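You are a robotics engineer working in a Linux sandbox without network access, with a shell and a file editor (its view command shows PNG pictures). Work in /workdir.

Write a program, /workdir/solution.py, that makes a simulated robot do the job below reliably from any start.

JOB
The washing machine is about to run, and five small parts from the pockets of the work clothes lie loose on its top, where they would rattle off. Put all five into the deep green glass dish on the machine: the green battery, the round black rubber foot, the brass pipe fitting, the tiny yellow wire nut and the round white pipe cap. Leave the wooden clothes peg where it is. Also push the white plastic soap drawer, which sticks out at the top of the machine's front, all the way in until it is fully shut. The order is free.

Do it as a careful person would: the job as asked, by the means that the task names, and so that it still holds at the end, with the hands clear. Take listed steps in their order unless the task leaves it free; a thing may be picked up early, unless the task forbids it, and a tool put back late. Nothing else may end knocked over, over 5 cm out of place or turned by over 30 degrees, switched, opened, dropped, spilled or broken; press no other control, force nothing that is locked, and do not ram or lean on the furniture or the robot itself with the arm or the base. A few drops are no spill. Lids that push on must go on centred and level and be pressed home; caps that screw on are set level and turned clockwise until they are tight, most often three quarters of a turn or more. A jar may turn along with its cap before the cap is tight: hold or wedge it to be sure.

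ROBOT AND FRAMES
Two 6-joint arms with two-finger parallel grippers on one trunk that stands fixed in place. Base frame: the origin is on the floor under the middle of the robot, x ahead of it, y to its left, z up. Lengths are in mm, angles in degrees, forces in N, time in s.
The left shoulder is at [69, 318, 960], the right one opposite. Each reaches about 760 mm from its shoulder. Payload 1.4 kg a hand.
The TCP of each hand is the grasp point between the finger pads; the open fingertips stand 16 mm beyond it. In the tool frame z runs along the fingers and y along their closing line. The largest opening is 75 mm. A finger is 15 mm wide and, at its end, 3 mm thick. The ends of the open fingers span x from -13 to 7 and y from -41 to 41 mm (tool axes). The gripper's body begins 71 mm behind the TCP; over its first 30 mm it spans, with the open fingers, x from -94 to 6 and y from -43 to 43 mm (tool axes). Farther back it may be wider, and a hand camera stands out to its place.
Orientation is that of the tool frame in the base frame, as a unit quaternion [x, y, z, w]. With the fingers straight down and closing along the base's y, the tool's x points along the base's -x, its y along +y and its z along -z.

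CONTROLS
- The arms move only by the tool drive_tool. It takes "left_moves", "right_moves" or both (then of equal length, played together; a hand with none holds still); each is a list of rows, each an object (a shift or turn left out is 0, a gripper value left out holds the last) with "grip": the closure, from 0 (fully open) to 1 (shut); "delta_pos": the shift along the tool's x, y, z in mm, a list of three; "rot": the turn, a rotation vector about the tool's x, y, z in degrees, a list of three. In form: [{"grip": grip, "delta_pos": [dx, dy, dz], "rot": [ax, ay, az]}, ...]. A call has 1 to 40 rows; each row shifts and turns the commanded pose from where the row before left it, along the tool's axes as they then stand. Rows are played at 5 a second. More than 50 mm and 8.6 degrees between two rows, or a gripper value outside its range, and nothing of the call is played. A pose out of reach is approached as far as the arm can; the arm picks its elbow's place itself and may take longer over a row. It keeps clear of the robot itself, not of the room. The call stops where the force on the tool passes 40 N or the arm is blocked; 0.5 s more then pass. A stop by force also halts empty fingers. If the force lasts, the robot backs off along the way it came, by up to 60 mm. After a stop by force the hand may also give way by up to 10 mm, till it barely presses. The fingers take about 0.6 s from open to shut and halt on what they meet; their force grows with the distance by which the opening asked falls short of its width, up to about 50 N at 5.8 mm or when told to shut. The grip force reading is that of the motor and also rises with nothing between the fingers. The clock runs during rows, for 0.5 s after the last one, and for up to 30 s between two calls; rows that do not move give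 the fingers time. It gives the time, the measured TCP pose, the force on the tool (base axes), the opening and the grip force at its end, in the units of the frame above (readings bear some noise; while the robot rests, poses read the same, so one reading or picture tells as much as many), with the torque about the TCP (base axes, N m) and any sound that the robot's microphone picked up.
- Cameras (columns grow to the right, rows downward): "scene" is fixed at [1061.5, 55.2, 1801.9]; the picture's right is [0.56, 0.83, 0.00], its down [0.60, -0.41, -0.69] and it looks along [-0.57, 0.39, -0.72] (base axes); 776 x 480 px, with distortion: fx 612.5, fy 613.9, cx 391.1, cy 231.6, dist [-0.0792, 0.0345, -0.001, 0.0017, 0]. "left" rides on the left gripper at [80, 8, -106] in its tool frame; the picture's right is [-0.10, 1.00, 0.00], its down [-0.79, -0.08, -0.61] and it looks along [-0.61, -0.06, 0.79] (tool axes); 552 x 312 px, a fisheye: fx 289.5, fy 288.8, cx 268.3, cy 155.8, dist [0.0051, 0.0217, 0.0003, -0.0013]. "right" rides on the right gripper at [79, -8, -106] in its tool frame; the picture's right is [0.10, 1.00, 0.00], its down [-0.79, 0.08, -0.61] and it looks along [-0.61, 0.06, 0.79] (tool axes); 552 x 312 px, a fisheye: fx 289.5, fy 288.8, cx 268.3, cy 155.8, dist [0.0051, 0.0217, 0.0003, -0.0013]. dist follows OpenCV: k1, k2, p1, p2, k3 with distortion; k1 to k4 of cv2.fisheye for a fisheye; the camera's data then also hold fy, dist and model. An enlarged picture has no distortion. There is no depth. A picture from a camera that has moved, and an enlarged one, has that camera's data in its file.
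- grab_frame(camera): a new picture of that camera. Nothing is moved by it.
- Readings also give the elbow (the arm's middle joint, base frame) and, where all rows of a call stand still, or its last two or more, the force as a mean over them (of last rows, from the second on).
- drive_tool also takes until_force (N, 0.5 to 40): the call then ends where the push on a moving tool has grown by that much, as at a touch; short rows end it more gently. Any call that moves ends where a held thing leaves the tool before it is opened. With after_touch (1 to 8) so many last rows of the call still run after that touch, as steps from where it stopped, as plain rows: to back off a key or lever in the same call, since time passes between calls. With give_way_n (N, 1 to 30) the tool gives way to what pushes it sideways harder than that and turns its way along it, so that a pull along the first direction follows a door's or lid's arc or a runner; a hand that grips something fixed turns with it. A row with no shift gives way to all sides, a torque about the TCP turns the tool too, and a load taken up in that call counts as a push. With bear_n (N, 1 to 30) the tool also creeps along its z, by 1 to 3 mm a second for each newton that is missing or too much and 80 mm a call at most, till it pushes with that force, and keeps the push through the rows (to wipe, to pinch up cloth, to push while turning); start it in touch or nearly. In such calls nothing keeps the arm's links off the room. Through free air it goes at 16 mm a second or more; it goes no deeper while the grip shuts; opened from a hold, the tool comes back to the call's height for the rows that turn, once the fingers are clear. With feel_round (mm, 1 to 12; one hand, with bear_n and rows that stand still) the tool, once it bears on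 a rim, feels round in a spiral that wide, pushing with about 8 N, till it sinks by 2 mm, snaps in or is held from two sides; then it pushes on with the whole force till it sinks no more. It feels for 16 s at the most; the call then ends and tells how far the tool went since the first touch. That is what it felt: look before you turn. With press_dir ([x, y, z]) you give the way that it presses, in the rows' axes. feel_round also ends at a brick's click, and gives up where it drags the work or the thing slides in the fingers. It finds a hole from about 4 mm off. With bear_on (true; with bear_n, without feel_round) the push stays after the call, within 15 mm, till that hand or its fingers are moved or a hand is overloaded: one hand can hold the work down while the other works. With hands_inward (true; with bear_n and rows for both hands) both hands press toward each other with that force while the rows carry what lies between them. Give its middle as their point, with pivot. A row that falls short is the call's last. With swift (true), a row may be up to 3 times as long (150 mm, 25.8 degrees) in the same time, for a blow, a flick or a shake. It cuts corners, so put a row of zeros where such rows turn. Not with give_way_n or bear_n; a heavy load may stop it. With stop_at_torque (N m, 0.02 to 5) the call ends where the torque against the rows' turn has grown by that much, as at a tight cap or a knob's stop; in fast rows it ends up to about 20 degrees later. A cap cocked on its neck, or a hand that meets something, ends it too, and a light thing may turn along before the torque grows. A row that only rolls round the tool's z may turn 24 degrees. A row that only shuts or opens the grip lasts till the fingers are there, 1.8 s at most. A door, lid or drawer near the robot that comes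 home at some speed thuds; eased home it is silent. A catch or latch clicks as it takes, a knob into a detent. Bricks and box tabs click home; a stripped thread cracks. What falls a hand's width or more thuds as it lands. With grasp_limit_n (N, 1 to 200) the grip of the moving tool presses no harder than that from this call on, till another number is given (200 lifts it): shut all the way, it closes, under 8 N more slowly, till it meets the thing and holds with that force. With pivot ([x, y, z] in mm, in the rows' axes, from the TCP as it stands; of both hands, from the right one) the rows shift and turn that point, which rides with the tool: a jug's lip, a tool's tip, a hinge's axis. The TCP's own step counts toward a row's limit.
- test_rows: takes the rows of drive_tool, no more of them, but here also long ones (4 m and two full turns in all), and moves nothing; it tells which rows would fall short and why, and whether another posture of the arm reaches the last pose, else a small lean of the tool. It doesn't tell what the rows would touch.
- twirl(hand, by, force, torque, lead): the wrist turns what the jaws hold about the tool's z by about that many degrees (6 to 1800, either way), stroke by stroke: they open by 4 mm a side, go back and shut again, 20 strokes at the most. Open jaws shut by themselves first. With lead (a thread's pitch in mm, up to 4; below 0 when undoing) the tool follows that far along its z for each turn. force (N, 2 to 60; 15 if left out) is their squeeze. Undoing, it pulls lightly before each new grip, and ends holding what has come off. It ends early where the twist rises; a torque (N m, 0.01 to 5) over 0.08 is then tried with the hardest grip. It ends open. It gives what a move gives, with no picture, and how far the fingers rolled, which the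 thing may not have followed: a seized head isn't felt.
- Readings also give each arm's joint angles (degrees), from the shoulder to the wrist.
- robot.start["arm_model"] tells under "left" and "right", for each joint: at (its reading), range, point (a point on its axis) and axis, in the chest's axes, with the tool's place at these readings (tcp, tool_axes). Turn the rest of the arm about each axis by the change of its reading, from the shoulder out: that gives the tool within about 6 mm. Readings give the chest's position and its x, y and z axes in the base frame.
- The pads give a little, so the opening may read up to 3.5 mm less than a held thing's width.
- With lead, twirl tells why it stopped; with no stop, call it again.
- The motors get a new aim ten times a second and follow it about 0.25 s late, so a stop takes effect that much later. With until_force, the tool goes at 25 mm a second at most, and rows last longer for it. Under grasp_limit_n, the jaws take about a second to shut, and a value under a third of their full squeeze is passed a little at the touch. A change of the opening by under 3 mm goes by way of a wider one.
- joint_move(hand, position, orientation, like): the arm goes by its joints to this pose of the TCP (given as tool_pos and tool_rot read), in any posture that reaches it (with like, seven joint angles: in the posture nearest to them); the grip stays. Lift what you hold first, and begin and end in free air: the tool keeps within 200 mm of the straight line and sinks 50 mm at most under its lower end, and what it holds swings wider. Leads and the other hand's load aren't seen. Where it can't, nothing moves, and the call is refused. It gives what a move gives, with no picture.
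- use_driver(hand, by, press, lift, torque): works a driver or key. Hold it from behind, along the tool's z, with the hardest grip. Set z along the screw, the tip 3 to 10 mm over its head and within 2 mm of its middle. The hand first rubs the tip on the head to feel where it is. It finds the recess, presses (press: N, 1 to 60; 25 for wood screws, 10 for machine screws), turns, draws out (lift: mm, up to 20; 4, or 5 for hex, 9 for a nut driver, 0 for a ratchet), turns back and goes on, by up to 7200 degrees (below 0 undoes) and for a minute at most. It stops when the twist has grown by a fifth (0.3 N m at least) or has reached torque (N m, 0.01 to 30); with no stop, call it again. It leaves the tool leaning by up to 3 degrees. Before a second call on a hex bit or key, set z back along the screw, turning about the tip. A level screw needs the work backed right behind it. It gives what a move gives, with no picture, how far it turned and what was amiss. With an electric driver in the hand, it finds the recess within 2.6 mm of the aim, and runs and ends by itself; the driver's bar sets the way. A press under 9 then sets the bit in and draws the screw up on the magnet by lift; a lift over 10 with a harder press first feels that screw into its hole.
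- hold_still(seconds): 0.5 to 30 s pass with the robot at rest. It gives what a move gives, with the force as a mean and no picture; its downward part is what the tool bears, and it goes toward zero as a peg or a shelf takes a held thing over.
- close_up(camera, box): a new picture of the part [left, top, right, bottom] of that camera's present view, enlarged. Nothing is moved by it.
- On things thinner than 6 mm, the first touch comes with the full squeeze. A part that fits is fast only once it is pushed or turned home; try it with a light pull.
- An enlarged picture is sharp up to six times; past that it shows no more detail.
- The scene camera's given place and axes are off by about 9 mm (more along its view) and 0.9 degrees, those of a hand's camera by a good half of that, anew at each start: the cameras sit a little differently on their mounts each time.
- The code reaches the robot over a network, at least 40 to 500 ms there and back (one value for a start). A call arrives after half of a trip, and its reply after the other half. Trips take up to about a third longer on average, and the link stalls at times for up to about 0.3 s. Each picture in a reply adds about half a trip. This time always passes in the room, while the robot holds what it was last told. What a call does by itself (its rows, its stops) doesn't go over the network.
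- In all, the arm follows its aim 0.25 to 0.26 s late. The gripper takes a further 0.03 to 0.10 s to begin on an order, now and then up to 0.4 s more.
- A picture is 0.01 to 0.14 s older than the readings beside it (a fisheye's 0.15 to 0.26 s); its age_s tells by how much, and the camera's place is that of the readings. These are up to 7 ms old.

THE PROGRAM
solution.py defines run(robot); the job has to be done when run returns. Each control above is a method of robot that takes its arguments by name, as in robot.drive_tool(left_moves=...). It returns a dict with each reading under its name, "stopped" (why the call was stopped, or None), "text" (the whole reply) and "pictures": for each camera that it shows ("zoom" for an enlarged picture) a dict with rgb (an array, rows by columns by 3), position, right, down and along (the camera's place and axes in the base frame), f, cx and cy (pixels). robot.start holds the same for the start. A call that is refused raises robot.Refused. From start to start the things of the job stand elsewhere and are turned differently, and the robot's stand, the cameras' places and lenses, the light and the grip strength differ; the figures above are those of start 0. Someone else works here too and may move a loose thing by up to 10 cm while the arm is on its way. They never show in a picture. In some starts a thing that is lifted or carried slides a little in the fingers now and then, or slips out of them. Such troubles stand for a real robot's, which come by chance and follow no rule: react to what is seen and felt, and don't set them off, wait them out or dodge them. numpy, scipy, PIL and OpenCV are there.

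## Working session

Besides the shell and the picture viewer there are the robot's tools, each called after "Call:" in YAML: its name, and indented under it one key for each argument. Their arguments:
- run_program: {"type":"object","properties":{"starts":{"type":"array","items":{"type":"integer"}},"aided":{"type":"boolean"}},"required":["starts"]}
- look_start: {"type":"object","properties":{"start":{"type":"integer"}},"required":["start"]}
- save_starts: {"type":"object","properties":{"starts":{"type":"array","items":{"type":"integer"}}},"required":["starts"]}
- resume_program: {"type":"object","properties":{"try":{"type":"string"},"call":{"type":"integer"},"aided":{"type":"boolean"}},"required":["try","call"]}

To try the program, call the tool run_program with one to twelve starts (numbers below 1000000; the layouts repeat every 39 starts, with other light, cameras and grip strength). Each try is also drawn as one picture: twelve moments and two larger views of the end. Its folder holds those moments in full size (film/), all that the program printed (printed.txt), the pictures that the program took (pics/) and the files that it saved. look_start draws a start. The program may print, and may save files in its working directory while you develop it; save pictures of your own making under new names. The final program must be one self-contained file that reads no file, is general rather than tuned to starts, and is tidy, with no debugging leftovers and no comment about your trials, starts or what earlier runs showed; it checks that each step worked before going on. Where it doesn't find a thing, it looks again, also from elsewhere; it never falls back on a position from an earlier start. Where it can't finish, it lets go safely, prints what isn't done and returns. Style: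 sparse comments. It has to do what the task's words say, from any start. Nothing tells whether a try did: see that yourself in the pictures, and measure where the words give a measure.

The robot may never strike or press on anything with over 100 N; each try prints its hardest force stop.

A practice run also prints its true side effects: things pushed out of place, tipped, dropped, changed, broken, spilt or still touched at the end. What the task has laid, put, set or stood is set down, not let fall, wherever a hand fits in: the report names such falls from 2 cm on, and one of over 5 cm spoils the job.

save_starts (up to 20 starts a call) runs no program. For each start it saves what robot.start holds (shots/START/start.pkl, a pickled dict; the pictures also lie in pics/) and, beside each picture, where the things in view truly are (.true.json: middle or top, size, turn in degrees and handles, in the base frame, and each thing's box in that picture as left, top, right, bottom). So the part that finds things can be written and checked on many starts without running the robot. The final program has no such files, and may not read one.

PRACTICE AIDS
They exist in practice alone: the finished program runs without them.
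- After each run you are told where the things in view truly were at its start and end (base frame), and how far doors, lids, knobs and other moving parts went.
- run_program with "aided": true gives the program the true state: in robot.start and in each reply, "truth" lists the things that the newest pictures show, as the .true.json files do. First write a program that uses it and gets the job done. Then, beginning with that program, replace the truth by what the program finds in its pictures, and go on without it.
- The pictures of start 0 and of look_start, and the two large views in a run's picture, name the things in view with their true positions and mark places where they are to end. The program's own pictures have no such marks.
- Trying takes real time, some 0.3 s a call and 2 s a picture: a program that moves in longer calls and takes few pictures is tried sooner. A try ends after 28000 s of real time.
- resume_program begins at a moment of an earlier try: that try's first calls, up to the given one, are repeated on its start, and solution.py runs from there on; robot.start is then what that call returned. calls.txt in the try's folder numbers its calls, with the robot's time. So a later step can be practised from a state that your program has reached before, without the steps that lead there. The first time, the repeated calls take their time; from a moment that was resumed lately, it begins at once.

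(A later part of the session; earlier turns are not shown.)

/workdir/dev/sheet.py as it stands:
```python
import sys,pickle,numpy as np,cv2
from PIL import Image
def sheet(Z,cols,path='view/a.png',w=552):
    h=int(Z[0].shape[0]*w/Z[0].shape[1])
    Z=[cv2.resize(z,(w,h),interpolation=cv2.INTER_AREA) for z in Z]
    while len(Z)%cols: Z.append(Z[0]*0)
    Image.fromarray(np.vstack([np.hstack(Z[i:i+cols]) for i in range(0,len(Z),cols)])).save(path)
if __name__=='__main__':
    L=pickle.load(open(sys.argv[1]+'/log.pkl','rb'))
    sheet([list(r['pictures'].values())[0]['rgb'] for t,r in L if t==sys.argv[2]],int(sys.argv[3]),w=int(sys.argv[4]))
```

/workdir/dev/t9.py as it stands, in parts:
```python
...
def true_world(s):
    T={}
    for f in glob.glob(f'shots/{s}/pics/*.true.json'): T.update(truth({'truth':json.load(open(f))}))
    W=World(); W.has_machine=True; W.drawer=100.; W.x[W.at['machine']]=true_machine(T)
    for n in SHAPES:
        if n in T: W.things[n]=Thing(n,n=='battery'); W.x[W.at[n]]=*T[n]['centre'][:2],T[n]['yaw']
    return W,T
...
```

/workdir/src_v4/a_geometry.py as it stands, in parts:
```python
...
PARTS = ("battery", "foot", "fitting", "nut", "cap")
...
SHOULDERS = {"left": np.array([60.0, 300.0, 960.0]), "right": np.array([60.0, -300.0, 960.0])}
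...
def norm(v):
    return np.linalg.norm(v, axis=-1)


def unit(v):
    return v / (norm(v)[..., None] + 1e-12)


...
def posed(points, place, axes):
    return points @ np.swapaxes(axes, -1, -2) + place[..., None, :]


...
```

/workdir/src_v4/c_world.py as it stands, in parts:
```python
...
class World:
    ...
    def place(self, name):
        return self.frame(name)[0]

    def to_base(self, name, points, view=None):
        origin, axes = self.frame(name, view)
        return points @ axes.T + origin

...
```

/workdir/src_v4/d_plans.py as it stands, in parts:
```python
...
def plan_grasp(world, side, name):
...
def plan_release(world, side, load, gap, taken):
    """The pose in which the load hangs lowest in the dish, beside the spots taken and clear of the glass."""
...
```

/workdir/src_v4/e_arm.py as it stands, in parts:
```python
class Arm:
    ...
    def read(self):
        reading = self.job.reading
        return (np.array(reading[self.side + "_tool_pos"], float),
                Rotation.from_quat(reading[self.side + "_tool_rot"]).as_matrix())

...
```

```bash
cd /workdir && cat src/c_world.py
```

```text
SLACK = np.array([0.7, 0.7, 0.7, 2.7, 2.7, 2.7])
SURE = {"dish": 0.42, "fitting": 0.42, "nut": 0.45, "foot": 0.55, "battery": 0.5, "peg": 0.4, "cap": 0.42}


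class World:
    """A Kalman filter over the places of the things and the errors of cameras and arms."""

    def __init__(self):
        spreads = {"scene": [0.7, 0.7, 0.7, 8, 8, 8], "machine": [0] * 3, **{name: [0] * 3 for name in SHAPES}}
        for side in SHOULDERS:
            spreads[side, "joints"] = [1.0, 1.5, 2.5, 3.0, 2.5, 2.5]
            spreads[side, "sag"] = [1.0, 1.0, 1.0]
            spreads[side, "offset"] = [7.0, 6.0, 4.0]
            spreads[side, "mount"] = [0.5, 0.5, 0.5, 4, 4, 4]
            spreads[side, "slack"] = SLACK
        ends = np.cumsum([len(s) for s in spreads.values()])
        self.at = {key: np.arange(end - len(s), end) for (key, s), end in zip(spreads.items(), ends)}
        self.x = np.zeros(ends[-1])
        self.cov = np.diag(np.concatenate(list(spreads.values())) ** 2.0)
        self.things = {}
        self.has_machine = False
        self.drawer = DRAWER_TRAVEL
        self.battery_votes = 0.0

    def reset(self, key, value, spread):
        i = self.at[key]
        self.x[i] = value
        self.cov[i], self.cov[:, i] = 0, 0
        self.cov[i, i] = np.square(spread)

    def loosen(self, key, spread):
        i = self.at[key]
        self.cov[i, i] += np.square(spread)

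    def joint_error(self, side, q):
        points = np.array(chain(side, q)[0])
        lever = norm((points[-1] - points[1:4])[:, :2]) / 500
        return self.x[self.at[side, "joints"]] + np.r_[0, self.x[self.at[side, "sag"]] * lever, 0, 0]

    def tool(self, side, q):
        """The true pose of a tool whose joints read q."""
        place, axes = forward(side, q + self.joint_error(side, q))
        slack = self.x[self.at[side, "slack"]]
        return place + slack[3:] + self.x[self.at[side, "offset"]], twist(slack[:3]) @ axes

    def reading_for(self, side, place, axes):
        slack = self.x[self.at[side, "slack"]]
        q = inverse(side, place - slack[3:] - self.x[self.at[side, "offset"]], twist(slack[:3]).T @ axes)
        return q - self.joint_error(side, q - self.joint_error(side, q))

    def camera(self, view):
        if not view.side:
            error = self.x[self.at["scene"]]
            return view.position + error[3:], twist(error[:3]) @ view.axes
        place, axes = self.tool(view.side, view.joints[view.side])
        error = self.x[self.at[view.side, "mount"]]
        return place + axes @ (view.mount[0] + error[3:]), axes @ twist(error[:3]) @ view.mount[1]

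    def frame(self, name, view=None):
        if name == "fingers":
            return self.tool(view.side, view.joints[view.side])
        x, y, yaw = self.x[self.at[name]]
        return np.array([x, y, TOP]), turn(2, yaw)

    def place(self, name):
        return self.frame(name)[0]

    def to_base(self, name, points, view=None):
        origin, axes = self.frame(name, view)
        return points @ axes.T + origin

    def to_local(self, name, points, view=None):
        origin, axes = self.frame(name, view)
        return (points - origin) @ axes

    def pixels(self, view, points):
        eye, axes = self.camera(view)
        return view.project((points - eye) @ axes)

    def on_top(self, points):
        """How far within the edges of the machine's top the points lie."""
        local = self.to_local("machine", points)
        return np.minimum(DEPTH / 2 - np.abs(local[..., 0] - DEPTH / 2), WIDTH / 2 - np.abs(local[..., 1]))

    def robot_mask(self, view):
        mask = np.zeros(view.value.shape, np.uint8)
        if view.side:
            gap = view.gaps[view.side]
            solids = [finger(gap, s, *z) for s in (-1, 1) for z in ((16, -15), (-15, -46, -62))]
            solids.append(corners([[-95, -45, -86], [8, 45, -60]]))
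            for solid in solids:
                self.paint(mask, view, self.to_base("fingers", solid, view), 4)
        else:
            self.paint(mask, view, corners(TRUNK[0] + [[0, 0, 840], [0, 0, 0]]), 1)
            for side, q in view.joints.items():
                for solid in arm_solids(side, q):
                    self.paint(mask, view, solid, 1)
        return mask

    def paint(self, mask, view, points, border):
        eye, axes = self.camera(view)
        if ((points - eye) @ axes[:, 2]).mean() > 0:
            hull = cv2.convexHull(np.clip(self.pixels(view, points), -5000, 5000).round().astype(np.int32))
            cv2.fillConvexPoly(mask, hull, 1)
            cv2.polylines(mask, [hull], True, 1, 2 * border)

    def hidden(self, view, name):
        """The pixels in which something else stands before the named thing."""
        if name == "fingers":
            mask, others = np.zeros(view.value.shape, np.uint8), [n for n in self.things if n == "foot"]
        else:
            mask, eye = self.robot_mask(view), self.camera(view)[0]
            far = np.inf if name == "machine" else norm(self.place(name) - eye)
            others = [n for n in self.things if n != name and norm(self.place(n) - eye) < far]
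        for other in others:
            self.paint(mask, view, self.to_base(other, self.things[other].points), 2)
        return mask

    def contour(self, view, name, thing=None):
        eye = self.to_local(name, self.camera(view)[0], view)
        if name == "machine":
            points, tangents, looks = top_edges(eye)
        elif name == "fingers":
            points, tangents, looks = finger_edges(view.gaps[view.side])
        else:
            points, tangents, looks = outline((thing or self.things[name]).pieces, eye, 96 if name == "dish" else 48)
        return points, *self.trace(view, name, points, tangents), looks

    def trace(self, view, name, points, tangents):
        """The pixels of outline points and the outward normals there."""
        uv, ahead = self.pixels(view, self.to_base(name, np.stack([points, points + 0.2 * tangents]), view))
        return uv, unit(ahead - uv)[:, ::-1] * [1, -1]

    def jacobian(self, view, name, points):
        keys = [(view.side, k) for k in ("joints", "sag", "offset", "mount", "slack")] if view.side else ["scene"]
        keys = [(view.side, "mount")] if name == "fingers" else keys + [name]
        uv = self.pixels(view, self.to_base(name, points, view))
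        result = np.zeros(uv.shape + self.x.shape)
        for i in np.concatenate([self.at[k] for k in keys]):
            self.x[i] += 0.01
            result[..., i] = (self.pixels(view, self.to_base(name, points, view)) - uv) / 0.01
            self.x[i] -= 0.01
        return result

    def match(self, view, name, thing=None, mask=None):
        """The best score of an outline within its uncertainty and the shift to it; None if out of sight."""
        points, uv, normal, looks = self.contour(view, name, thing)
        if len(uv) < 8 or view.inside(uv).mean() < 0.3 or self.camera(view)[0][2] < TOP + 20:
            return None
        mask = self.hidden(view, name) if mask is None else mask
        moves = self.jacobian(view, name, points.mean(0))
        spread = moves @ self.cov @ moves.T + np.eye(2)
        step = np.clip(0.1 * np.ptp(uv, axis=0).min(), 1.8, 5)
        half = np.minimum(3.5 * np.sqrt(np.diag(spread)), 90)
        pitch = max(1.0, step / 2.5, half.max() / 35)
        shifts = np.stack(np.meshgrid(*[np.arange(-(h // pitch), h // pitch + 1) * pitch for h in half]), -1)
        shifts = shifts.reshape(-1, 2)
        doubt = np.sum(shifts @ np.linalg.inv(spread) * shifts, -1)
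        growth = np.arange(-3, 4) if view.side and name == "dish" else [0]
        shifts = np.vstack([shifts[doubt < 13, None] + 0.03 * g * (uv - uv.mean(0)) for g in growth])
        doubt, tried = np.concatenate([doubt[doubt < 13] + g**2 for g in growth]), uv + shifts
        shown = view.inside(tried) & (sample(mask, tried) == 0)
        evidence = np.where(shown, view.evidence(tried, normal, looks, step, 0.2 if thing else 0.7), 0.25)
        scores, enough = evidence.mean(1), 0.8
        if name == "dish":
            # The dish is often half hidden; then both its upright and its level edges have to fit.
            scores = np.min([np.average(evidence, 1, np.where(shown, 1, 0.3) * n**2) for n in normal.T], 0)
            enough = 0.8 if scores.max() > 0.3 else 0.4
        best = np.argmax(scores - 0.004 * doubt)
        if scores[best] < SURE.get(name, 0.5) and shown[doubt.argmin()].mean() < enough:
            return None
        return scores[best], shifts[best]

    def absorb(self, view, name, shift=0, reach=4.0):
        """Fit the outline of a thing to the picture's edges and take that into the filter."""
        prior, mask, gain = self.x.copy(), self.hidden(view, name), None
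        for width in (reach, max(reach / 2, 2.5), 2.0):
            points, uv, normal, looks = self.contour(view, name)
            if len(points) < 8:
                break
            found, good = view.snap(uv + shift, normal, looks, width)
            good &= view.inside(found) & (sample(mask, found) == 0)
            if good.sum() < 8:
                break
            points, normal, miss = points[good], normal[good], (found - uv)[good]
            distance = norm(self.to_base(name, points, view) - self.camera(view)[0])
            rough = {"machine": 1.0, "peg": 1.2, "dish": 0.5}.get(name, 0.25)
            if name in self.things and self.things[name].lying and name != "battery":
                rough = 1.0
            sigma = np.hypot(0.45, rough * view.focus[0] / distance)
            slope = np.einsum("nk,nkj->nj", normal, self.jacobian(view, name, points))
            news = np.sum(miss * normal, -1) + slope @ (self.x - prior)
            rest = np.sum((found - uv - shift)[good] * normal, -1) / width
            for _ in range(5):
                noise = (sigma**2 + rest**2) * max(len(points) / 10, 2)
                gain = self.cov @ slope.T @ np.linalg.inv(slope @ self.cov @ slope.T + np.diag(noise))
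                self.x = prior + gain @ news
                rest = news - slope @ (self.x - prior)
            shift = 0
        if gain is None:
            self.x = prior
            return False
        self.cov = self.cov - gain @ slope @ self.cov
        self.cov = (self.cov + self.cov.T) / 2
        if name == "battery":
            self.check_battery_ends(view, mask)
        return True

    def check_battery_ends(self, view, mask):
        """The grey end is faint, so every picture votes on which side of the green sleeve it lies."""
        i, support = self.at["battery"], []
        poses = self.x[i], np.r_[self.to_base("battery", np.array([-14.5, 0, 0]))[:2], self.x[i][2] + 180]
        for pose in poses:
            self.x[i] = pose
            _, uv, normal, looks = self.contour(view, "battery")
            edge = np.max([view.edge(uv + k * normal, normal, 0.04) for k in (-1, 0, 1)], 0)
            edge = np.where(view.inside(uv) & (sample(mask, uv) == 0), edge, 0.25)[looks == "edge"]
            support.append(edge.sum() / max(len(edge), 1))
        self.battery_votes += support[0] - support[1]
        self.x[i] = poses[int(self.battery_votes < 0)]
        self.battery_votes = abs(self.battery_votes)

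    def track(self, view):
        """Update from one picture; gives the things seen and those missing from their places."""
        seen, missing = [], []
        if view.side:
            self.reset((view.side, "slack"), 0, SLACK)
            result = view.gaps[view.side] > 35 and self.match(view, "fingers")
            if result and result[0] > 0.5:
                self.absorb(view, "fingers", result[1])
        for name in SHAPES:
            if name in self.things:
                self.loosen(name, [0.2, 0.2, 0.5 * self.things[name].long])
                result = self.match(view, name)
                if result and result[0] < SURE[name]:
                    far = view.side and norm(self.place(name) - view.position) > 230
                    missing += [name] * (not far)
                elif result and self.absorb(view, name, result[1], 8.0 if view.side and name == "dish" else 4.0):
                    seen.append(name)
        if seen and self.has_machine:
            self.absorb(view, "machine", reach=5.0)
        return seen, missing

    def seeds(self, view, name, mask):
        """Places on the top at which the thing may be."""
        eye, axes = self.camera(view)
        if name == "cap":
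            return self.cap_seeds(view, mask)
        like = (view.likeness(SHAPES[name][0][1]) > 0.4) & (mask == 0)
        _, _, stats, centres = cv2.connectedComponentsWithStats(like.astype(np.uint8))
        thing, seeds = Thing(name, name == "battery"), []
        for i in np.argsort(-stats[1:, cv2.CC_STAT_AREA])[:30] + 1:
            ray = axes @ view.ray(centres[i])
            place = eye + ray * (TOP + thing.height / 2 - eye[2]) / min(ray[2], -1e-3)
            area = stats[i, cv2.CC_STAT_AREA] * (norm(place - eye) / view.focus[0]) ** 2
            near = self.on_top(place) > -12 if self.has_machine else norm(place[:2]) < 1200
            if near and 0.12 < area / (2 * thing.half_length * thing.height) < 3.5:
                seeds.append(place)
        return seeds[:4]

    def cap_seeds(self, view, mask):
        thing, best = Thing("cap"), []
        cell = np.stack(np.meshgrid(*[np.arange(-45, 46, 1.5)] * 2, [0]), -1).reshape(-1, 1, 3)
        for x, y in product(np.arange(45, DEPTH, 90), np.arange(-270, 271, 90)):
            centre = self.to_base("machine", np.array([x, y, 0]))
            places = centre + cell[self.on_top(centre + cell[:, 0]) > 13]
            places = places[view.inside(self.pixels(view, places[:, 0]))]
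            if len(places):
                self.x[self.at["cap"]] = centre[0], centre[1], 0
                points, _, normal, _ = self.contour(view, "cap", thing)
                uv = self.pixels(view, places + points[::2])
                scores = (view.edge(uv, normal[::2]) * view.inside(uv) * (sample(mask, uv) == 0)).mean(1)
                scores *= sample(view.likeness("pale"), uv.mean(1))
                i = np.argsort(-scores)[:60]
                scores = scores[i] * self.cap_shading(view, places[i], mask)
                best.append((scores.max(), places[i[scores.argmax()], 0]))
        return [place for score, place in sorted(best, key=lambda b: -b[0])[:4] if score > 0.1]

    def cap_shading(self, view, places, mask, shift=0):
        """From 0 to 1 as the wall of a cap there is darker than both its face and the top round it."""
        wall, shades = rings((14.8, 5)), []
        wall = wall[wall[:, :2] @ unit((self.camera(view)[0] - self.place("cap"))[:2]) > 5]
        for points, share in ((wall, 35), (rings((8, 22)), 50), (rings((36, 0)), 50)):
            uv = self.pixels(view, places + points) + shift
            shade = np.where(view.inside(uv) & (sample(mask, uv) == 0), sample(view.value, uv), 0.9)
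            shades.append(np.log(np.percentile(shade, share, axis=-1) + 0.02))
        return ramp(np.minimum(*shades[1:]) - shades[0], 0.15, 0.35) * ramp(shades[1] - shades[2], -0.5, -0.3)

    def find(self, views, name, doubt=0.05):
        """Search whole pictures for a thing whose place isn't known."""
        self.things.pop(name, None)
        self.battery_votes *= name != "battery"
        tries = [found for view in views for found in self.candidates(view, name)]
        if not tries or max(t[0] for t in tries) < SURE[name] + doubt:
            return False
        _, view, shift, self.things[name], pose = max(tries, key=lambda t: t[0])
        self.reset(name, pose, [40, 40, 15 * self.things[name].long])
        if not self.absorb(view, name, shift, 5.0):
            del self.things[name]
        return name in self.things

    def candidates(self, view, name):
        for place in self.seeds(view, name, self.robot_mask(view)):
            grazing = unit(self.camera(view)[0] - place)[2] < 0.25
            if grazing or any(self.distance(other, place) < 4 for other in self.things):
                continue
            self.x[self.at[name]] = place[0], place[1], 0
            mask = self.hidden(view, name)
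            for lying in {"battery": [True], "dish": [False], "peg": [False]}.get(name, [False, True]):
                thing, unusual = Thing(name, lying), lying and name != "battery"
                for yaw in range(0, 360, 15) if thing.long else [0]:
                    pose = [place[0], place[1], yaw]
                    self.reset(name, pose, [10 if name == "dish" else 5] * 2 + [10 * thing.long])
                    result = self.match_alone(view, name, thing, mask)
                    if result:
                        score, shift = result
                        score *= self.cap_shading(view, self.place(name), mask, shift[0]) if name == "cap" else 1
                        yield score - 0.1 * unusual, view, shift, thing, pose

    def match_alone(self, view, name, thing, mask):
        """Match with the camera taken as known, as befits a place read from that same picture."""
        whole, i = self.cov, self.at[name]
        self.cov = np.zeros_like(whole)
        self.cov[i, i] = whole[i, i]
        result = self.match(view, name, thing, mask)
        self.cov = whole
        return result

    def distance(self, name, points, hollow=False):
        """Signed distance of points from a thing."""
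        thing, local = self.things[name], self.to_local(name, points)
        radial, z = norm(local[..., :2]), local[..., 2]
        if name == "dish":
            inner = np.interp(z, [0, DISH_HEIGHT], [DISH_FOOT, DISH_RIM]) - DISH_WALL if hollow else -DISH_RIM
            return outside(np.stack([np.maximum(radial - DISH_RIM, inner - radial), z - DISH_HEIGHT], -1))
        if thing.long:
            return box_distance(local, np.array([thing.points.min(0), thing.points.max(0)]))
        return outside(np.stack([radial - thing.radius, z - thing.height], -1))

    def find_machine(self, view):
        """Search for the rectangle of the top round the dish; its front is the side toward the robot."""
        dish, pitch = self.place("dish"), 4
        steps = np.arange(-620, 621, pitch)
        cells = np.stack(np.meshgrid(steps, steps, [0], indexing="ij"), -1)[:, :, 0]
        free = (self.robot_mask(view) == 0).astype(np.float32)
        uv = self.pixels(view, dish + cells * 1.45)
        plan = np.dstack([np.log(sample(view.value, uv) + 0.05), sample(free, uv) * view.inside(uv)])
        deep, wide, best = round(DEPTH / pitch), round(WIDTH / pitch), (0, None)
        for yaw in bearing(dish) + np.arange(-70, 70.1, 1.0):
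            at = ((cells @ turn(2, yaw).T)[..., 1::-1] / 1.45 + 620) / pitch
            shade, shown = cv2.split(sample(plan.astype(np.float32), at))
            shown = cv2.erode((shown > 0.99).astype(np.uint8), np.ones((5, 5)))
            slopes, score = np.gradient(shade), 0
            for axis, sign in product((0, 1), (1, -1)):
                edge = ramp(sign * slopes[axis] - 2 * np.abs(slopes[1 - axis]), 0.003, 0.03) * shown
                edge = cv2.dilate(edge.astype(np.float32), np.ones((3, 1) if axis == 0 else (1, 3)))
                total = np.cumsum(edge, 1 - axis)
                if axis == 0:
                    score = score + (total[:, wide:] - total[:, :-wide])[slice(-deep) if sign > 0 else slice(deep, None)]
                else:
                    score = score + (total[deep:] - total[:-deep])[:, slice(-wide) if sign > 0 else slice(wide, None)]
            origins = cells[:-deep, :-wide] + [0, WIDTH / 2, 0]
            score *= (origins[..., 0] < -30) & (origins[..., 0] > 30 - DEPTH) & (np.abs(origins[..., 1]) < 270)
            robot = -dish @ turn(2, yaw) - origins
            score *= DEPTH / 2 - robot[..., 0] > np.abs(robot[..., 1])
            i = np.unravel_index(score.argmax(), score.shape)
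            if score[i] > best[0]:
                best = score[i], [*(dish + turn(2, yaw) @ origins[i])[:2], yaw]
        self.has_machine = best[0] > 0.25 * 2 * (deep + wide)
        if self.has_machine:
            self.reset("machine", best[1], [20, 20, 3])
            self.absorb(view, "machine", reach=6.0)
        return self.has_machine

    def measure_drawer(self, view):
        """How far the drawer sticks out; None where its front isn't seen."""
        eye, mask = self.to_local("machine", self.camera(view)[0]), self.robot_mask(view)
        outs, scores = np.arange(0, DRAWER_TRAVEL, 1.5), []
        for out in outs:
            points, tangents, _ = outline([(corners(box) - [out, 0, 0], "edge") for box in (PANEL, HANDLE)], eye, 120)
            uv, normal = self.trace(view, "machine", points, tangents)
            shade = np.log(sample(view.value, uv + np.arange(-7, 8)[:, None, None] * normal) + 0.05)
            step = ramp(np.abs(shade[:4].mean(0) - shade[-4:].mean(0)), 0.03, 0.15)
            step *= ramp(np.abs(shade[3:-6] - shade[6:-3]).max(0), 0.03, 0.12)
            in_front = points[:, 0] + (eye[0] - points[:, 0]) * points[:, 2] / (points[:, 2] - eye[2]) < 0
            shown = in_front & (points[:, 0] < -2) & view.inside(uv) & (sample(mask, uv) == 0)
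            scores.append(np.where(shown, step - 0.5, 0).mean())
        DBG.drawer(self, view, outs, scores)
        return outs[np.argmax(scores)] if max(scores) > 0.1 else None

    def clearance(self, points, skip=()):
        """The least distance of each set of points from all that is known to be there."""
        tray = np.array([[-self.drawer, PANEL[0, 1], -TOP], PANEL[1]])
        boxes = [*KEEP_OUT, tray, HANDLE - [self.drawer, 0, 0]] + [BODY] * ("machine" not in skip)
        local = self.to_local("machine", points)
        gaps = [box_distance(local, box) for box in boxes if self.has_machine]
        gaps += [box_distance(points, box) - 10 for box in TRUNK]
        gaps += [self.distance(name, points) for name in self.things if name not in skip]
        return np.min(gaps, (0, -1))


def outside(excess):
    return norm(np.maximum(excess, 0)) + np.minimum(excess.max(-1), 0)


def box_distance(points, box):
    return outside(np.maximum(box[0] - points, points - box[1]))


def arm_solids(side, q):
    """Convex bodies that cover an arm with some room to spare."""
    points, axes = chain(side, q)
    ball = 58 * unit(np.array([p for p in product((-1, 0, 1), repeat=3) if any(p)], float))
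    joints = points[:5] + [points[-1] + axes @ [-44, 0, -100]]
    solids = [np.vstack([a + ball, b + ball]) for a, b in zip(joints, joints[1:])]
    hand = np.vstack([corners([[-110, -85, -110], [22, 85, -45]]), corners([[-20, -55, 30], [22, 55, 30]])])
    stalk = corners([[-20, -35, -150], [115, 35, -95]])
    motor = corners([[-165, -55, -225], [-40, 55, -110]])
    return solids + [points[-1] + solid @ axes.T for solid in (hand, stalk, motor)]
```

```bash
cd /workdir && grep -n -B22 -m2 "did not get into" runs/019_start70/dbg.txt | cut -c1-260; cat dev/build.py; ls dev
```

```text
224-  look 49 None ['dish', 'nut', 'cap'] 
225-    mv r 361.9 [753.2 -57.4 960.2] err [-3.2 -2.6  4.3] F [-3.8 -2.   0.2] g 20.1 
226-  look 50 right ['dish']  slack [-0.1  0.1 -0.  -4.3 -3.6 -0.9] mount [ 3.3  1.8 -1.4]
227-  look 51 None ['dish', 'nut', 'cap'] 
228-    mv r 364.5 [755.1 -55.1 943.1] err [-2.9 -2.9 -2.1] F [-2.3 -1.   1.4] g 20.1 
229-   miss [10.6  5.8  3.7] bias [0. 0. 0.]
230-    mv r 365.9 [754.8 -54.1 944.3] err [-2.7 -2.7 -1.6] F [-0.4 -1.2  0.5] g 20.1 
231-   miss [11.   4.8  2.5] bias [5.3 2.9 1.8]
232-    mv r 367.1 [754.4 -52.5 944.3] err [-2.6 -2.3 -2.2] F [-2.4 -1.9 -0.3] g 20.1 
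233-   miss [11.5  3.2  2.5] bias [8.  5.3 3.1]
234-    mv r 368.4 [753.7 -51.1 944.2] err [-2.7 -2.2 -3.3] F [-0.6 -1.1  0.2] g 20.1 
235-   miss [12.2  1.8  2.5] bias [8.  6.9 4.3]
236-    mv r 369.6 [753.2 -50.5 944.3] err [-2.7 -2.3 -4.3] F [ 0.6 -0.9  0.4] g 20.1 
237-   miss [12.7  1.2  2.4] bias [8.  7.8 5.6]
238-    mv r 370.8 [753.1 -50.2 944.2] err [-2.5 -2.1 -5.5] F [-0.9 -0.6 -0.5] g 20.1 
239-   miss [12.8  0.9  2.5] bias [8.  8.  6.8]
240-    mv r 372.0 [753.9 -49.8 945. ] err [-1.5 -1.6 -5.9] F [ 0.  -0.2  0.1] g 20.1 
241-   miss [12.   0.5  1.8] bias [8. 8. 8.]
242-    mv r 373.5 [755.2 -49.  941. ] err [-2.4 -1.6  3.2] F [-2.2 -1.1  1.5] g 20.1 
243-   miss [10.8 -0.3 -9.3] bias [8.  8.  8.9]
244-    mv r 374.7 [755.5 -48.7 935.2] err [-2.8 -1.4  1.8] F [-1.7 -0.5  1. ] g 20.1 
245-   miss [10.5 -0.7 -3.4] bias [8.  7.8 4.3]
246:!! the hand did not get into the dish
--
257-  look 57 None ['dish', 'nut', 'cap'] 
258-    mv r 400.4 [755.5 -55.8 958.6] err [-0.8 -1.   2. ] F [-1.5 -0.1  1. ] g 19.9 
259-  look 58 right ['dish']  slack [-0.2  0.1  0.1 -4.9 -2.4 -0.6] mount [ 3.2  1.9 -1.5]
260-  look 59 None ['dish', 'nut', 'cap'] 
261-    mv r 402.9 [755.2 -54.8 942.1] err [-3.2 -1.2 -3. ] F [-3.4 -0.4 -0.1] g 19.9 
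262-   miss [11.9  4.4  4.7] bias [0. 0. 0.]
263-    mv r 404.1 [755.2 -55.3 942.4] err [-3.  -1.7 -3.8] F [-2.7 -0.8 -0.1] g 19.9 
264-   miss [11.9  4.9  4.4] bias [5.9 2.2 2.4]
265-    mv r 405.3 [755.  -54.3 942.5] err [-2.4 -2.1 -5.3] F [-2.1 -0.8  0. ] g 19.9 
266-   miss [12.1  3.9  4.3] bias [8.  4.6 4.6]
267-    mv r 406.5 [754.4 -53.6 942.8] err [-2.1 -2.9 -6.9] F [-2.3 -0.2  0.1] g 19.9 
268-   miss [12.7  3.1  4. ] bias [8.  6.5 6.7]
269-    mv r 407.7 [754.9 -52.2 942.9] err [-0.9 -2.6 -8.6] F [-2.6 -1.3 -1.2] g 19.9 
270-   miss [12.3  1.8  3.9] bias [8.  8.  8.8]
271-    mv r 408.9 [754.7 -51.8 942.6] err [ -0.7  -2.1 -10.7] F [-2.3 -1.9 -0.5] g 19.9 
272-   miss [12.4  1.3  4.3] bias [ 8.   8.  10.7]
273-    mv r 410.1 [754.5 -51.7 941.7] err [ -0.6  -1.9 -13.5] F [-1.  -1.  -0.8] g 19.9 
274-   miss [12.6  1.2  5.2] bias [ 8.   8.  12.9]
275-    mv r 411.6 [754.5 -50.1 943.3] err [-2.6 -1.  -0.5] F [-5.4 -1.7 -0.5] g 19.9 
276-   miss [ 12.7  -0.4 -11.5] bias [ 8.   8.  15.4]
277-    mv r 412.8 [754.9 -49.7 943.3] err [-3.1 -0.7  4.8] F [-3.3 -0.4  0.8] g 19.9 
278-   miss [ 12.5  -0.7 -11.5] bias [8.  7.8 9.7]
279:!! the hand did not get into the dish
import glob,sys,re
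src=''.join(open(f).read() for f in sorted(glob.glob('/workdir/src/*.py')))
if 'final' in sys.argv: src=''.join(l for l in src.splitlines(True) if not l.strip().startswith('DBG.'))
else:
    src+=open('/workdir/dev/dbg.py').read()
    if sys.argv[1:]: src+='FAULT=%r\n'%sys.argv[1:]+open('/workdir/dev/fault.py').read()
compile(src,'solution.py','exec'); open('/workdir/solution.py','w').write(src); print(len(src.splitlines()),'lines')
base.py
build.py
col.py
collect010.py
dbg.py
fault.py
kin.py
lib.py
models.py
ov.py
reach.py
shape.py
sheet.py
show.py
sub.py
sum.sh
t.py
t1.py
t10.py
t11.py
t12.py
t13.py
t14.py
t15.py
t16.py
t17.py
t18.py
t19.py
t2.py
t20.py
t21.py
t22.py
t23.py
t3.py
t4.py
t5.py
t6.py
t7.py
t8.py
t9.py
top.py
```

```bash
cd /workdir && grep -n -E "^PLAN|!!|FAULT|fault" runs/019_start70/dbg.txt | cut -c1-220; sed -n 212,228p runs/019_start70/dbg.txt | cut -c1-240; cat dev/dbg.py
```

```text
13:PLAN push 99.0 right cost 0.6 tilt 70 lean 0 [563.1  44.7 801.4] q [ 43.  58.  88. -29.  39.  17.] gap 0
42:PLAN fitting right cost 0.4 tilt 38 lean 0 [593.3 -91.3 870.9] q [21. 47. 69. 26. -0. -0.] gap 51.0
66:!! FAULT slip fitting
69:PLAN release right cost 103.5 tilt 76 lean 0 [746.5 -37.9 944. ] q [21. 66. 43. -5. -0. -0.] gap 11.7
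71:!! the pipe fitting left the fingers
79:PLAN foot right cost 0.4 tilt 38 lean 0 [ 635.1 -152.7  870.9] q [14. 53. 58. 31.  0.  0.] gap 51.6
105:!! FAULT slip foot
108:PLAN release right cost 100.1 tilt 76 lean 0 [745.7 -38.3 944. ] q [21. 66. 44. -5. -0.  0.] gap 11.0
110:!! the rubber foot left the fingers
118:PLAN battery right cost 0.4 tilt 38 lean 0 [ 644.5 -220.6  867.9] q [ 7. 52. 60. 30. -6. -7.] gap 36.2
142:!! FAULT slip battery
145:PLAN release right cost 98.3 tilt 76 lean 0 [741.4 -40.8 947. ] q [21. 63. 47. -7. -0. -0.] gap 11.0
147:!! the battery left the fingers
155:PLAN foot right cost 0.7 tilt 42 lean 0 [ 663.  -311.1  870.6] q [ -3.  53.  60.  27. -12. -14.] gap 51.6
175:PLAN release right cost 99.7 tilt 76 lean 0 [741.2 -40.8 947. ] q [21. 63. 47. -7. -0. -0.] gap 39.1
202:PLAN fitting right cost 0.8 tilt 38 lean 0 [ 609.5 -348.8  867.9] q [ 1. 52. 58. 45. 30. 48.] gap 51.0
221:PLAN release right cost 102.4 tilt 80 lean 0 [755.9 -44.2 947. ] q [ 20.  67.  45. -11.  -1.  -0.] gap 31.1
246:!! the hand did not get into the dish
253:PLAN release right cost 102.8 tilt 80 lean 0 [756.3 -44.3 947. ] q [ 20.  67.  44. -11.  -1.  -0.] gap 31.0
279:!! the hand did not get into the dish
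286:PLAN release right cost 103.2 tilt 80 lean 0 [756.7 -44.1 947. ] q [ 20.  67.  44. -11.  -1.  -0.] gap 30.9
312:!! the hand did not get into the dish
319:PLAN release right cost 103.4 tilt 80 lean 0 [756.9 -44.2 947. ] q [ 20.  67.  44. -11.  -1.  -0.] gap 30.7
345:!! the hand did not get into the dish
352:PLAN release right cost 103.5 tilt 80 lean 0 [757.  -44.2 947. ] q [ 20.  67.  44. -11.  -1.  -0.] gap 28.6
378:!! the hand did not get into the dish
385:PLAN release right cost 103.5 tilt 80 lean 0 [743.8 -20.4 950. ] q [ 23.  65.  46. -12.   2.   0.] gap 28.1
413:PLAN nut right cost 1.7 tilt 58 lean 0 [584.1 137.3 868.4] q [40. 63. 52.  7. -0.  0.] gap 37.6
436:!! FAULT slip nut
439:PLAN release right cost 97.1 tilt 72 lean 0 [728.1 -44.5 947. ] q [21. 60. 49. -2. -0.  0.] gap 11.0
441:!! the wire nut left the fingers
448:PLAN nut right cost 1.4 tilt 48 lean 0 [ 655.8 -196.4  866.9] q [16. 57. 54. 31. 33. 36.] gap 37.6
469:PLAN release right cost 98.3 tilt 80 lean 0 [755.5 -43.8 947. ] q [ 20.  67.  45. -11.  -1.  -0.] gap 25.1
496:PLAN cap right cost 2.2 tilt 64 lean 0 [651.5  81.3 867.3] q [33. 66. 51. -0. -0. -0.] gap 51.6
518:!! FAULT slip cap
521:PLAN release right cost 102.1 tilt 76 lean 0 [750.4 -55.1 947. ] q [19. 65. 44. -5. -2. -0.] gap 11.0
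523:!! the pipe cap left the fingers
532:PLAN cap right cost 2.5 tilt 66 lean 0 [644.  106.3 866.9] q [35. 68. 49. -3.  0. -0.] gap 51.6
551:PLAN release right cost 104.7 tilt 76 lean 0 [750.1 -55.2 950. ] q [19. 65. 44. -5. -2. -0.] gap 39.8
577:!! the hand did not get into the dish
584:PLAN release right cost 104.8 tilt 76 lean 0 [750.2 -55.3 950. ] q [19. 65. 44. -5. -2. -0.] gap 39.8
609:!! the hand did not get into the dish
616:PLAN release right cost 104.8 tilt 76 lean 0 [750.3 -55.3 950. ] q [19. 65. 44. -5. -2. -0.] gap 39.8
641:!! the hand did not get into the dish
648:PLAN release right cost 104.9 tilt 76 lean 0 [750.4 -55.4 950. ] q [19. 65. 44. -5. -2. -0.] gap 39.8
673:!! the hand did not get into the dish
680:PLAN release right cost 105.0 tilt 76 lean 0 [750.5 -55.4 950. ] q [19. 65. 44. -5. -2. -0.] gap 39.8
705:!! the hand did not get into the dish
712:PLAN release right cost 105.0 tilt 76 lean 0 [750.5 -55.5 950. ] q [19. 65. 44. -5. -2. -0.] gap 39.8
737:!! the hand did not get into the dish
744:PLAN release right cost 105.0 tilt 76 lean 0 [750.6 -55.5 950. ] q [19. 65. 44. -5. -2. -0.] gap 39.8
769:!! the hand did not get into the dish
776:PLAN release right cost 105.1 tilt 76 lean 0 [750.7 -55.6 950. ] q [19. 65. 44. -5. -2. -0.] gap 39.8
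801:!! the hand did not get into the dish
808:PLAN release right cost 105.1 tilt 76 lean 0 [750.7 -55.6 950. ] q [19. 65. 44. -5. -2. -0.] gap 39.8
833:!! the hand did not get into the dish
840:PLAN set down right cost 38.6 tilt 67 lean -0 [ 620.9 -289.4  867.9] q [  9.  38. 105. -25.  31.  15.] gap 51.6
   miss [ 0.  -2.  -6.1] bias [0. 0. 0.]
  look 47 right ['fitting', 'peg']  slack [ 0.2 -0.   0.2  3.1  3.5  0.3] mount [ 3.4  1.7 -1.3]
    mv r 344.6 [ 593.4 -355.8  866.2] err [0.7 0.7 8.5] F [-0.3  0.6  1.9] g 50.7 
   miss [-0.5 -0.7 -9. ] bias [0. 0. 0.]
    mv r 345.9 [ 592.6 -355.8  860. ] err [0.2 1.1 6.8] F [-0.2 -0.1  1.9] g 50.7 
   miss [ 0.2 -0.7 -2.7] bias [-0.2 -0.4 -4.5]
    mv r 349.3 [ 592.1 -356.5  857.8] err [-0.3  0.4  4.6] F [1.4 0.5 1.2] g 20.1 
  gap 20.1
    mv r 351.5 [ 592.9 -356.4  914.8] err [-0.4  0.5 -7.7] F [ 4.5 -0.5 -0.7] g 20.1 
PLAN release right cost 102.4 tilt 80 lean 0 [755.9 -44.2 947. ] q [ 20.  67.  45. -11.  -1.  -0.] gap 31.1
    mv r 358.6 [ 750.8  -61.4 1031.3] err [-2.6 -3.2 -0.2] F [-3.7 -2.1  0.5] g 20.1 
  look 48 right []  slack [0. 0. 0. 0. 0. 0.] mount [ 3.4  1.7 -1.3]
  look 49 None ['dish', 'nut', 'cap'] 
    mv r 361.9 [753.2 -57.4 960.2] err [-3.2 -2.6  4.3] F [-3.8 -2.   0.2] g 20.1 
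  look 50 right ['dish']  slack [-0.1  0.1 -0.  -4.3 -3.6 -0.9] mount [ 3.3  1.8 -1.4]
  look 51 None ['dish', 'nut', 'cap'] 
    mv r 364.5 [755.1 -55.1 943.1] err [-2.9 -2.9 -2.1] F [-2.3 -1.   1.4] g 20.1 


class Debug:
    def __init__(s):
        s.f=open('dbg.txt','w'); s.n=0; s.L=[]; s.T={}; np.set_printoptions(precision=1,suppress=True,linewidth=200)
    def log(s,*a): print(*a,file=s.f,flush=True)
    def move(s,arm):
        r=arm.job.reading; heard=[l for l in r['text'].split('\n') if 'heard' in l]
        s.log('    mv',arm.side[0],r['t'],arm.read()[0],'err',arm.read()[0]-arm.aim[0],'F',arm.force(),'g',arm.gap(),r['stopped'] or '',*heard)
    def plan(s,job,what,arm,p):
        R=p.axes; s.log('PLAN',what,arm.side,'cost %.1f tilt %.0f lean %.0f'%(p.cost,np.degrees(np.arctan2(-R[2,0],-R[2,2])),np.degrees(np.arcsin(R[2,1]))),p.place,'q',inverse(arm.side,p.place,R).round(),'gap',p.gap)
    def look(s,job,view,seen,gone):
        import pickle
        W=job.world; k=2; s.n+=1
        im=cv2.resize(np.ascontiguousarray(view.picture['rgb']),None,fx=k,fy=k,interpolation=cv2.INTER_CUBIC)
        for n in list(W.things)+['machine']*int(W.has_machine)+['fingers']*bool(view.side):
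            p,uv,nr,l=W.contour(view,n)
            for a in uv:
                if np.abs(a).max()<3000: cv2.circle(im,tuple(int(v) for v in (a+.5)*k),1,(0,80,255) if n in gone else (255,0,0),-1)
        cv2.putText(im,str(s.n),(10,40),0,1.3,(255,255,0),3)
        cv2.imwrite('v%03d.jpg'%s.n,im[...,::-1])
        s.L.append((s.n,view.picture,view.side,view.joints,view.gaps,W.x.copy(),W.cov.copy(),{n:t.lying for n,t in W.things.items()}))
        s.log('  look',s.n,view.side,seen,'GONE %s'%gone if gone else '',*(('slack',W.x[W.at[view.side,'slack']],'mount',W.x[W.at[view.side,'mount']][3:]) if view.side else ()))
    def drawer(s,W,view,outs,sc):
        s.log('  drawer view',outs[np.argmax(sc)],'%.2f'%max(sc)); s.L.append(('drawer',view.picture,view.side,view.joints,view.gaps,W.x.copy(),W.cov.copy(),{n:t.lying for n,t in W.things.items()}))
    def found(s,job,new,lost):
        W=job.world
        if new or lost: s.log('  FOUND',[(n,'L'*W.things[n].lying,W.x[W.at[n]].round().tolist()) for n in new],'LOST',lost)
    def end(s,job):
        import pickle
        pickle.dump(s.L,open('views.pkl','wb'))
DBG=Debug()
```

```bash
cd /workdir && cat dev/lib.py dev/t9.py dev/fault.py; ls shots | tr '\n' ' '
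```

```text
import sys,glob,pickle,json,os,time
sys.path.insert(0,'/workdir/dev')
from sheet import sheet
for f in sorted(glob.glob('/workdir/src/*.py')): exec(compile(open(f).read(),f,'exec'))
np.set_printoptions(precision=1, suppress=True, linewidth=200)
def truth(r):
    T=r['truth']['things'] if isinstance(r['truth'],dict) else r['truth']
    return {t['name'].split()[-1].replace('nipple','fitting'):t for t in T}
def jts(r): return {h:inverse(h,np.array(r[h+'_tool_pos']),Rotation.from_quat(r[h+'_tool_rot']).as_matrix()) for h in SHOULDERS}
def gaps(r): return {h:r[h+'_grip_width'] for h in SHOULDERS}
def true_machine(T):
    ax=-unit(np.array(T['drawer']['axis'])); ay=np.cross(UP,ax); O=np.array(T['drawer']['handles'][0])+ax*(25+T['drawer']['now'])-ay*190
    return np.array([O[0],O[1],bearing(ax)])
def draw(W,view,k=1):
    im=cv2.resize(np.ascontiguousarray(view.picture['rgb']),None,fx=k,fy=k,interpolation=cv2.INTER_CUBIC)
    for n in list(W.things)+['machine']*int(W.has_machine)+['fingers']*bool(view.side):
        p,uv,nr,l=W.contour(view,n)
        for a,b in zip(uv,nr):
            if np.abs(a).max()<3000: cv2.line(im,tuple(int(v) for v in (a+.5)*k),tuple(int(v) for v in (a+.5)*k+b*2),(255,0,0),1)
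    return im
def alltruth(L):
    T={}
    for t,r in L:
        if 'truth' in r:
            for k,v in truth(r).items(): T.setdefault(k,v)
    return T
def errs(W,T): return ' '.join('%s%s(%.0f,%.0f)'%(n[:3],'L'*W.things[n].lying,*(W.place(n)-T[n]['centre'])[:2]) if n in W.things and n in T else n[:3]+('?' if n in W.things else '-') for n in SHAPES)
class _D:
    def __getattr__(s,k): return lambda *a,**k:None
DBG=_D()
def restore(e):
    W=World(); k=np.arange(len(W.x))
    if len(e[5])<len(k): k=np.setdiff1d(k,np.r_[W.at['left','offset'],W.at['right','offset']]); W.cov[:]=0
    W.x[k],W.cov[np.ix_(k,k)]=e[5],e[6]; W.has_machine=True; W.things={n:Thing(n,l) for n,l in e[7].items()}
    return W,View(*e[1:5])
exec(open('/workdir/dev/lib.py').read())
def true_world(s):
    T={}
    for f in glob.glob(f'shots/{s}/pics/*.true.json'): T.update(truth({'truth':json.load(open(f))}))
    W=World(); W.has_machine=True; W.drawer=100.; W.x[W.at['machine']]=true_machine(T)
    for n in SHAPES:
        if n in T: W.things[n]=Thing(n,n=='battery'); W.x[W.at[n]]=*T[n]['centre'][:2],T[n]['yaw']
    return W,T
def desc(p):
    R=p.axes; lean=np.degrees(np.arcsin(R[2,1])); return '%.1f t%.0f l%.0f'%(p.cost,np.degrees(np.arctan2(-R[2,0],-R[2,2])),lean)
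if __name__=='__main__':
  for s in map(int,sys.argv[1:]) if len(sys.argv)>1 else range(39):
    if s==6: continue
    W,T=true_world(s); t=time.time(); out=[]
    P={h:plan_push(W,h) for h in SHOULDERS}; h=min(P,key=lambda h:P[h].cost if P[h] else 1e9); out.append('push '+(h[0]+desc(P[h]) if P[h] else 'NONE'))
    W.drawer=0; hd=min(SHOULDERS,key=lambda h:norm(W.place('dish')-SHOULDERS[h])); falls=[]
    while any(n in W.things for n in PARTS):
        G=[(p.cost+8*(h!=hd),n,h,p) for n in PARTS if n in W.things for h in SHOULDERS for p in [plan_grasp(W,h,n)] if p]
        if not G: out.append('NOGRASP %s'%[n for n in PARTS if n in W.things]); break
        c,n,h,p=min(G,key=lambda g:g[0]); load=(W.to_base(n,W.things[n].points[::3])-p.place)@p.axes; w=2*W.things.pop(n).radius
        if p.cost>4 or h!=hd: out.append(n+' '+h[0]+desc(p)+' z%.0f'%p.place[2])
        r=plan_release(W,h,load,w+10,[])
        falls.append(round(posed(load,r.place,r.axes)[:,2].min()-854) if r else n)
    print(s,'%.0fs'%(time.time()-t),'; '.join(out),falls,desc(r) if r else '',flush=True)

_rng=np.random.default_rng(1); _hit=set(); _pick,_deliver,_survey=Job.pick,Job.deliver,Job.survey; _T={}
def _shift(job,name):
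    W=job.world; i=W.at[name][:2]; x=W.x[i].copy()
    for _ in range(200):
        a=_rng.uniform(0,6.3); W.x[i]=x+_rng.uniform(15,100)*np.array([np.cos(a),np.sin(a)]); p=W.place(name)
        r=W.things[name].half_length
        if W.on_top(p)>r+10 and all(W.distance(o,p)>r+25 for o in W.things if o!=name) and min(norm(p-s) for s in SHOULDERS.values())<(770 if name=='dish' else 700): break
    else: W.x[i]=x
    DBG.log('!! FAULT shift',name,W.x[i]-x)
def pick(job,arm,name):
    if 'move' in FAULT and name not in _hit: _hit.add(name); _shift(job,name)
    return _pick(job,arm,name)
def deliver(job,arm):
    k=('d',arm.part)
    if k not in _hit:
        _hit.add(k)
        if 'move' in FAULT and len(job.taken)%2==0: _shift(job,'dish')
        if 'slip' in FAULT:
            W=job.world; g=arm.grasp; ax=g.axes@turn(1,-62); best=None
            for x,y in product(range(70,200,20),range(-220,221,20)):
                p=W.to_base('machine',np.array([x,y,95.])); c=strain(arm.side,p,ax)+ramp(norm(p-SHOULDERS[arm.side]),520,700)*3-min(min(W.distance(o,p-90*UP) for o in W.things),80)/30
                if best is None or c<best[0]: best=c,p
            arm.hover(Plan(0,best[1],ax,0),0); arm.follow([arm.joints_over(Plan(0,best[1],ax,0),0)],15)
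            DBG.log('!! FAULT slip',arm.part); p,arm.part=arm.part,None; arm.grip(arm.gap()+8); arm.grip(0); arm.part=p
    return _deliver(job,arm)
Job.pick,Job.deliver=pick,deliver
0 1 10 100014 11 12 13 14 15 16 17 18 19 2 20 2032 21 22 23 24 25 26 27 28 29 3 30 31 32 33 34 35 36 37 38 39 4 4025 42 44 48 5 5002 63 65 7 72 75 77 8 9 
```

```bash
cd /workdir && nproc && cat > dev/t24.py <<'E'
exec(open('/workdir/dev/t9.py').read().split("if __name__")[0])
import multiprocessing as mp
_strain=strain
def one(s):
    global strain
    W,T=true_world(s); W.drawer=0; hd=min(SHOULDERS,key=lambda h:norm(W.place('dish')-SHOULDERS[h])); out=[]
    strain=_strain
    p=plan_grasp(W,hd,'cap') or plan_grasp(W,'left','cap') or plan_grasp(W,'right','cap') or plan_grasp(W,hd,'foot')
    load=(W.to_base('cap',W.things['cap'].points[::3])-p.place)@p.axes if p else None
    def short(k): return lambda side,place,axes:_strain(side,place+k*unit((place-SHOULDERS[side])*[1,1,0]),axes)
    for k in (0,10,20,30,40):
        strain=short(k); r=plan_release(W,hd,load,40,[]) if load is not None and norm(load.mean(0))<30 else None
        out.append('-' if not r else '%.0f'%(56-norm((posed(load,r.place,r.axes)-W.place('dish'))[:,:2]).max()))
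    g=[]
    for n in PARTS:
        if n not in W.things: continue
        all_=dict(W.things); W.things={m:t for m,t in all_.items() if m in (n,'dish','peg')}
        for k in (30,20,10,0,-1):
            strain=short(k)
            if k<0 or any(plan_grasp(W,h,n) for h in SHOULDERS): break
        W.things=all_
        if k<30: g.append((n,k))
    return '%d dish %.0f inside %s grasp %s'%(s,norm((W.place('dish')-SHOULDERS[hd])[:2]),out,g)
with mp.Pool(4) as P:
    for l in P.imap(one,[s for s in range(39) if s!=6]): print(l,flush=True)
E
OMP_NUM_THREADS=1 timeout 560 python dev/t24.py
```

```text
2
0 dish 624 inside ['20', '24', '20', '28', '20'] grasp []
1 dish 582 inside ['26', '21', '21', '21', '20'] grasp []
2 dish 706 inside ['38', '36', '32', '32', '20'] grasp []
3 dish 584 inside ['24', '24', '25', '32', '25'] grasp [('cap', 20)]
4 dish 748 inside ['20', '32', '18', '16', '17'] grasp []
5 dish 720 inside ['36', '24', '37', '28', '20'] grasp [('battery', 10)]
7 dish 608 inside ['18', '30', '22', '30', '21'] grasp []
8 dish 714 inside ['32', '32', '24', '21', '23'] grasp []
9 dish 645 inside ['21', '29', '20', '32', '32'] grasp []
10 dish 744 inside ['22', '21', '20', '18', '16'] grasp []
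11 dish 593 inside ['22', '21', '21', '21', '21'] grasp []
12 dish 594 inside ['22', '21', '21', '20', '28'] grasp []
13 dish 625 inside ['22', '30', '21', '29', '20'] grasp []
14 dish 771 inside ['24', '16', '16', '8', '-'] grasp []
15 dish 660 inside ['20', '28', '23', '31', '31'] grasp []
16 dish 733 inside ['24', '37', '24', '23', '23'] grasp [('cap', 10)]
17 dish 613 inside ['24', '32', '23', '18', '30'] grasp []
18 dish 733 inside ['24', '36', '24', '21', '20'] grasp []
19 dish 603 inside ['21', '21', '21', '21', '20'] grasp []
20 dish 563 inside ['32', '21', '33', '25', '33'] grasp []
21 dish 705 inside ['39', '32', '32', '32', '20'] grasp []
22 dish 617 inside ['30', '22', '30', '21', '21'] grasp []
23 dish 604 inside ['21', '21', '20', '28', '20'] grasp []
24 dish 620 inside ['20', '20', '28', '20', '20'] grasp [('battery', 20)]
25 dish 628 inside ['21', '29', '21', '20', '32'] grasp []
26 dish 741 inside ['37', '16', '22', '22', '16'] grasp [('nut', 0)]
27 dish 629 inside ['22', '30', '21', '21', '29'] grasp []
28 dish 568 inside ['18', '26', '21', '25', '21'] grasp []
29 dish 612 inside ['22', '30', '21', '21', '29'] grasp []
30 dish 666 inside ['30', '29', '36', '28', '39'] grasp [('cap', 20)]
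31 dish 737 inside ['17', '22', '21', '28', '16'] grasp []
32 dish 714 inside ['29', '32', '24', '19', '19'] grasp []
33 dish 751 inside ['25', '21', '17', '13', '13'] grasp [('cap', 10)]
34 dish 652 inside ['28', '20', '32', '23', '23'] grasp []
35 dish 702 inside ['38', '30', '36', '24', '24'] grasp []
36 dish 773 inside ['18', '14', '14', '8', '-'] grasp [('battery', 10)]
37 dish 752 inside ['16', '21', '19', '16', '18'] grasp []
38 dish 730 inside ['25', '28', '16', '20', '24'] grasp []
```

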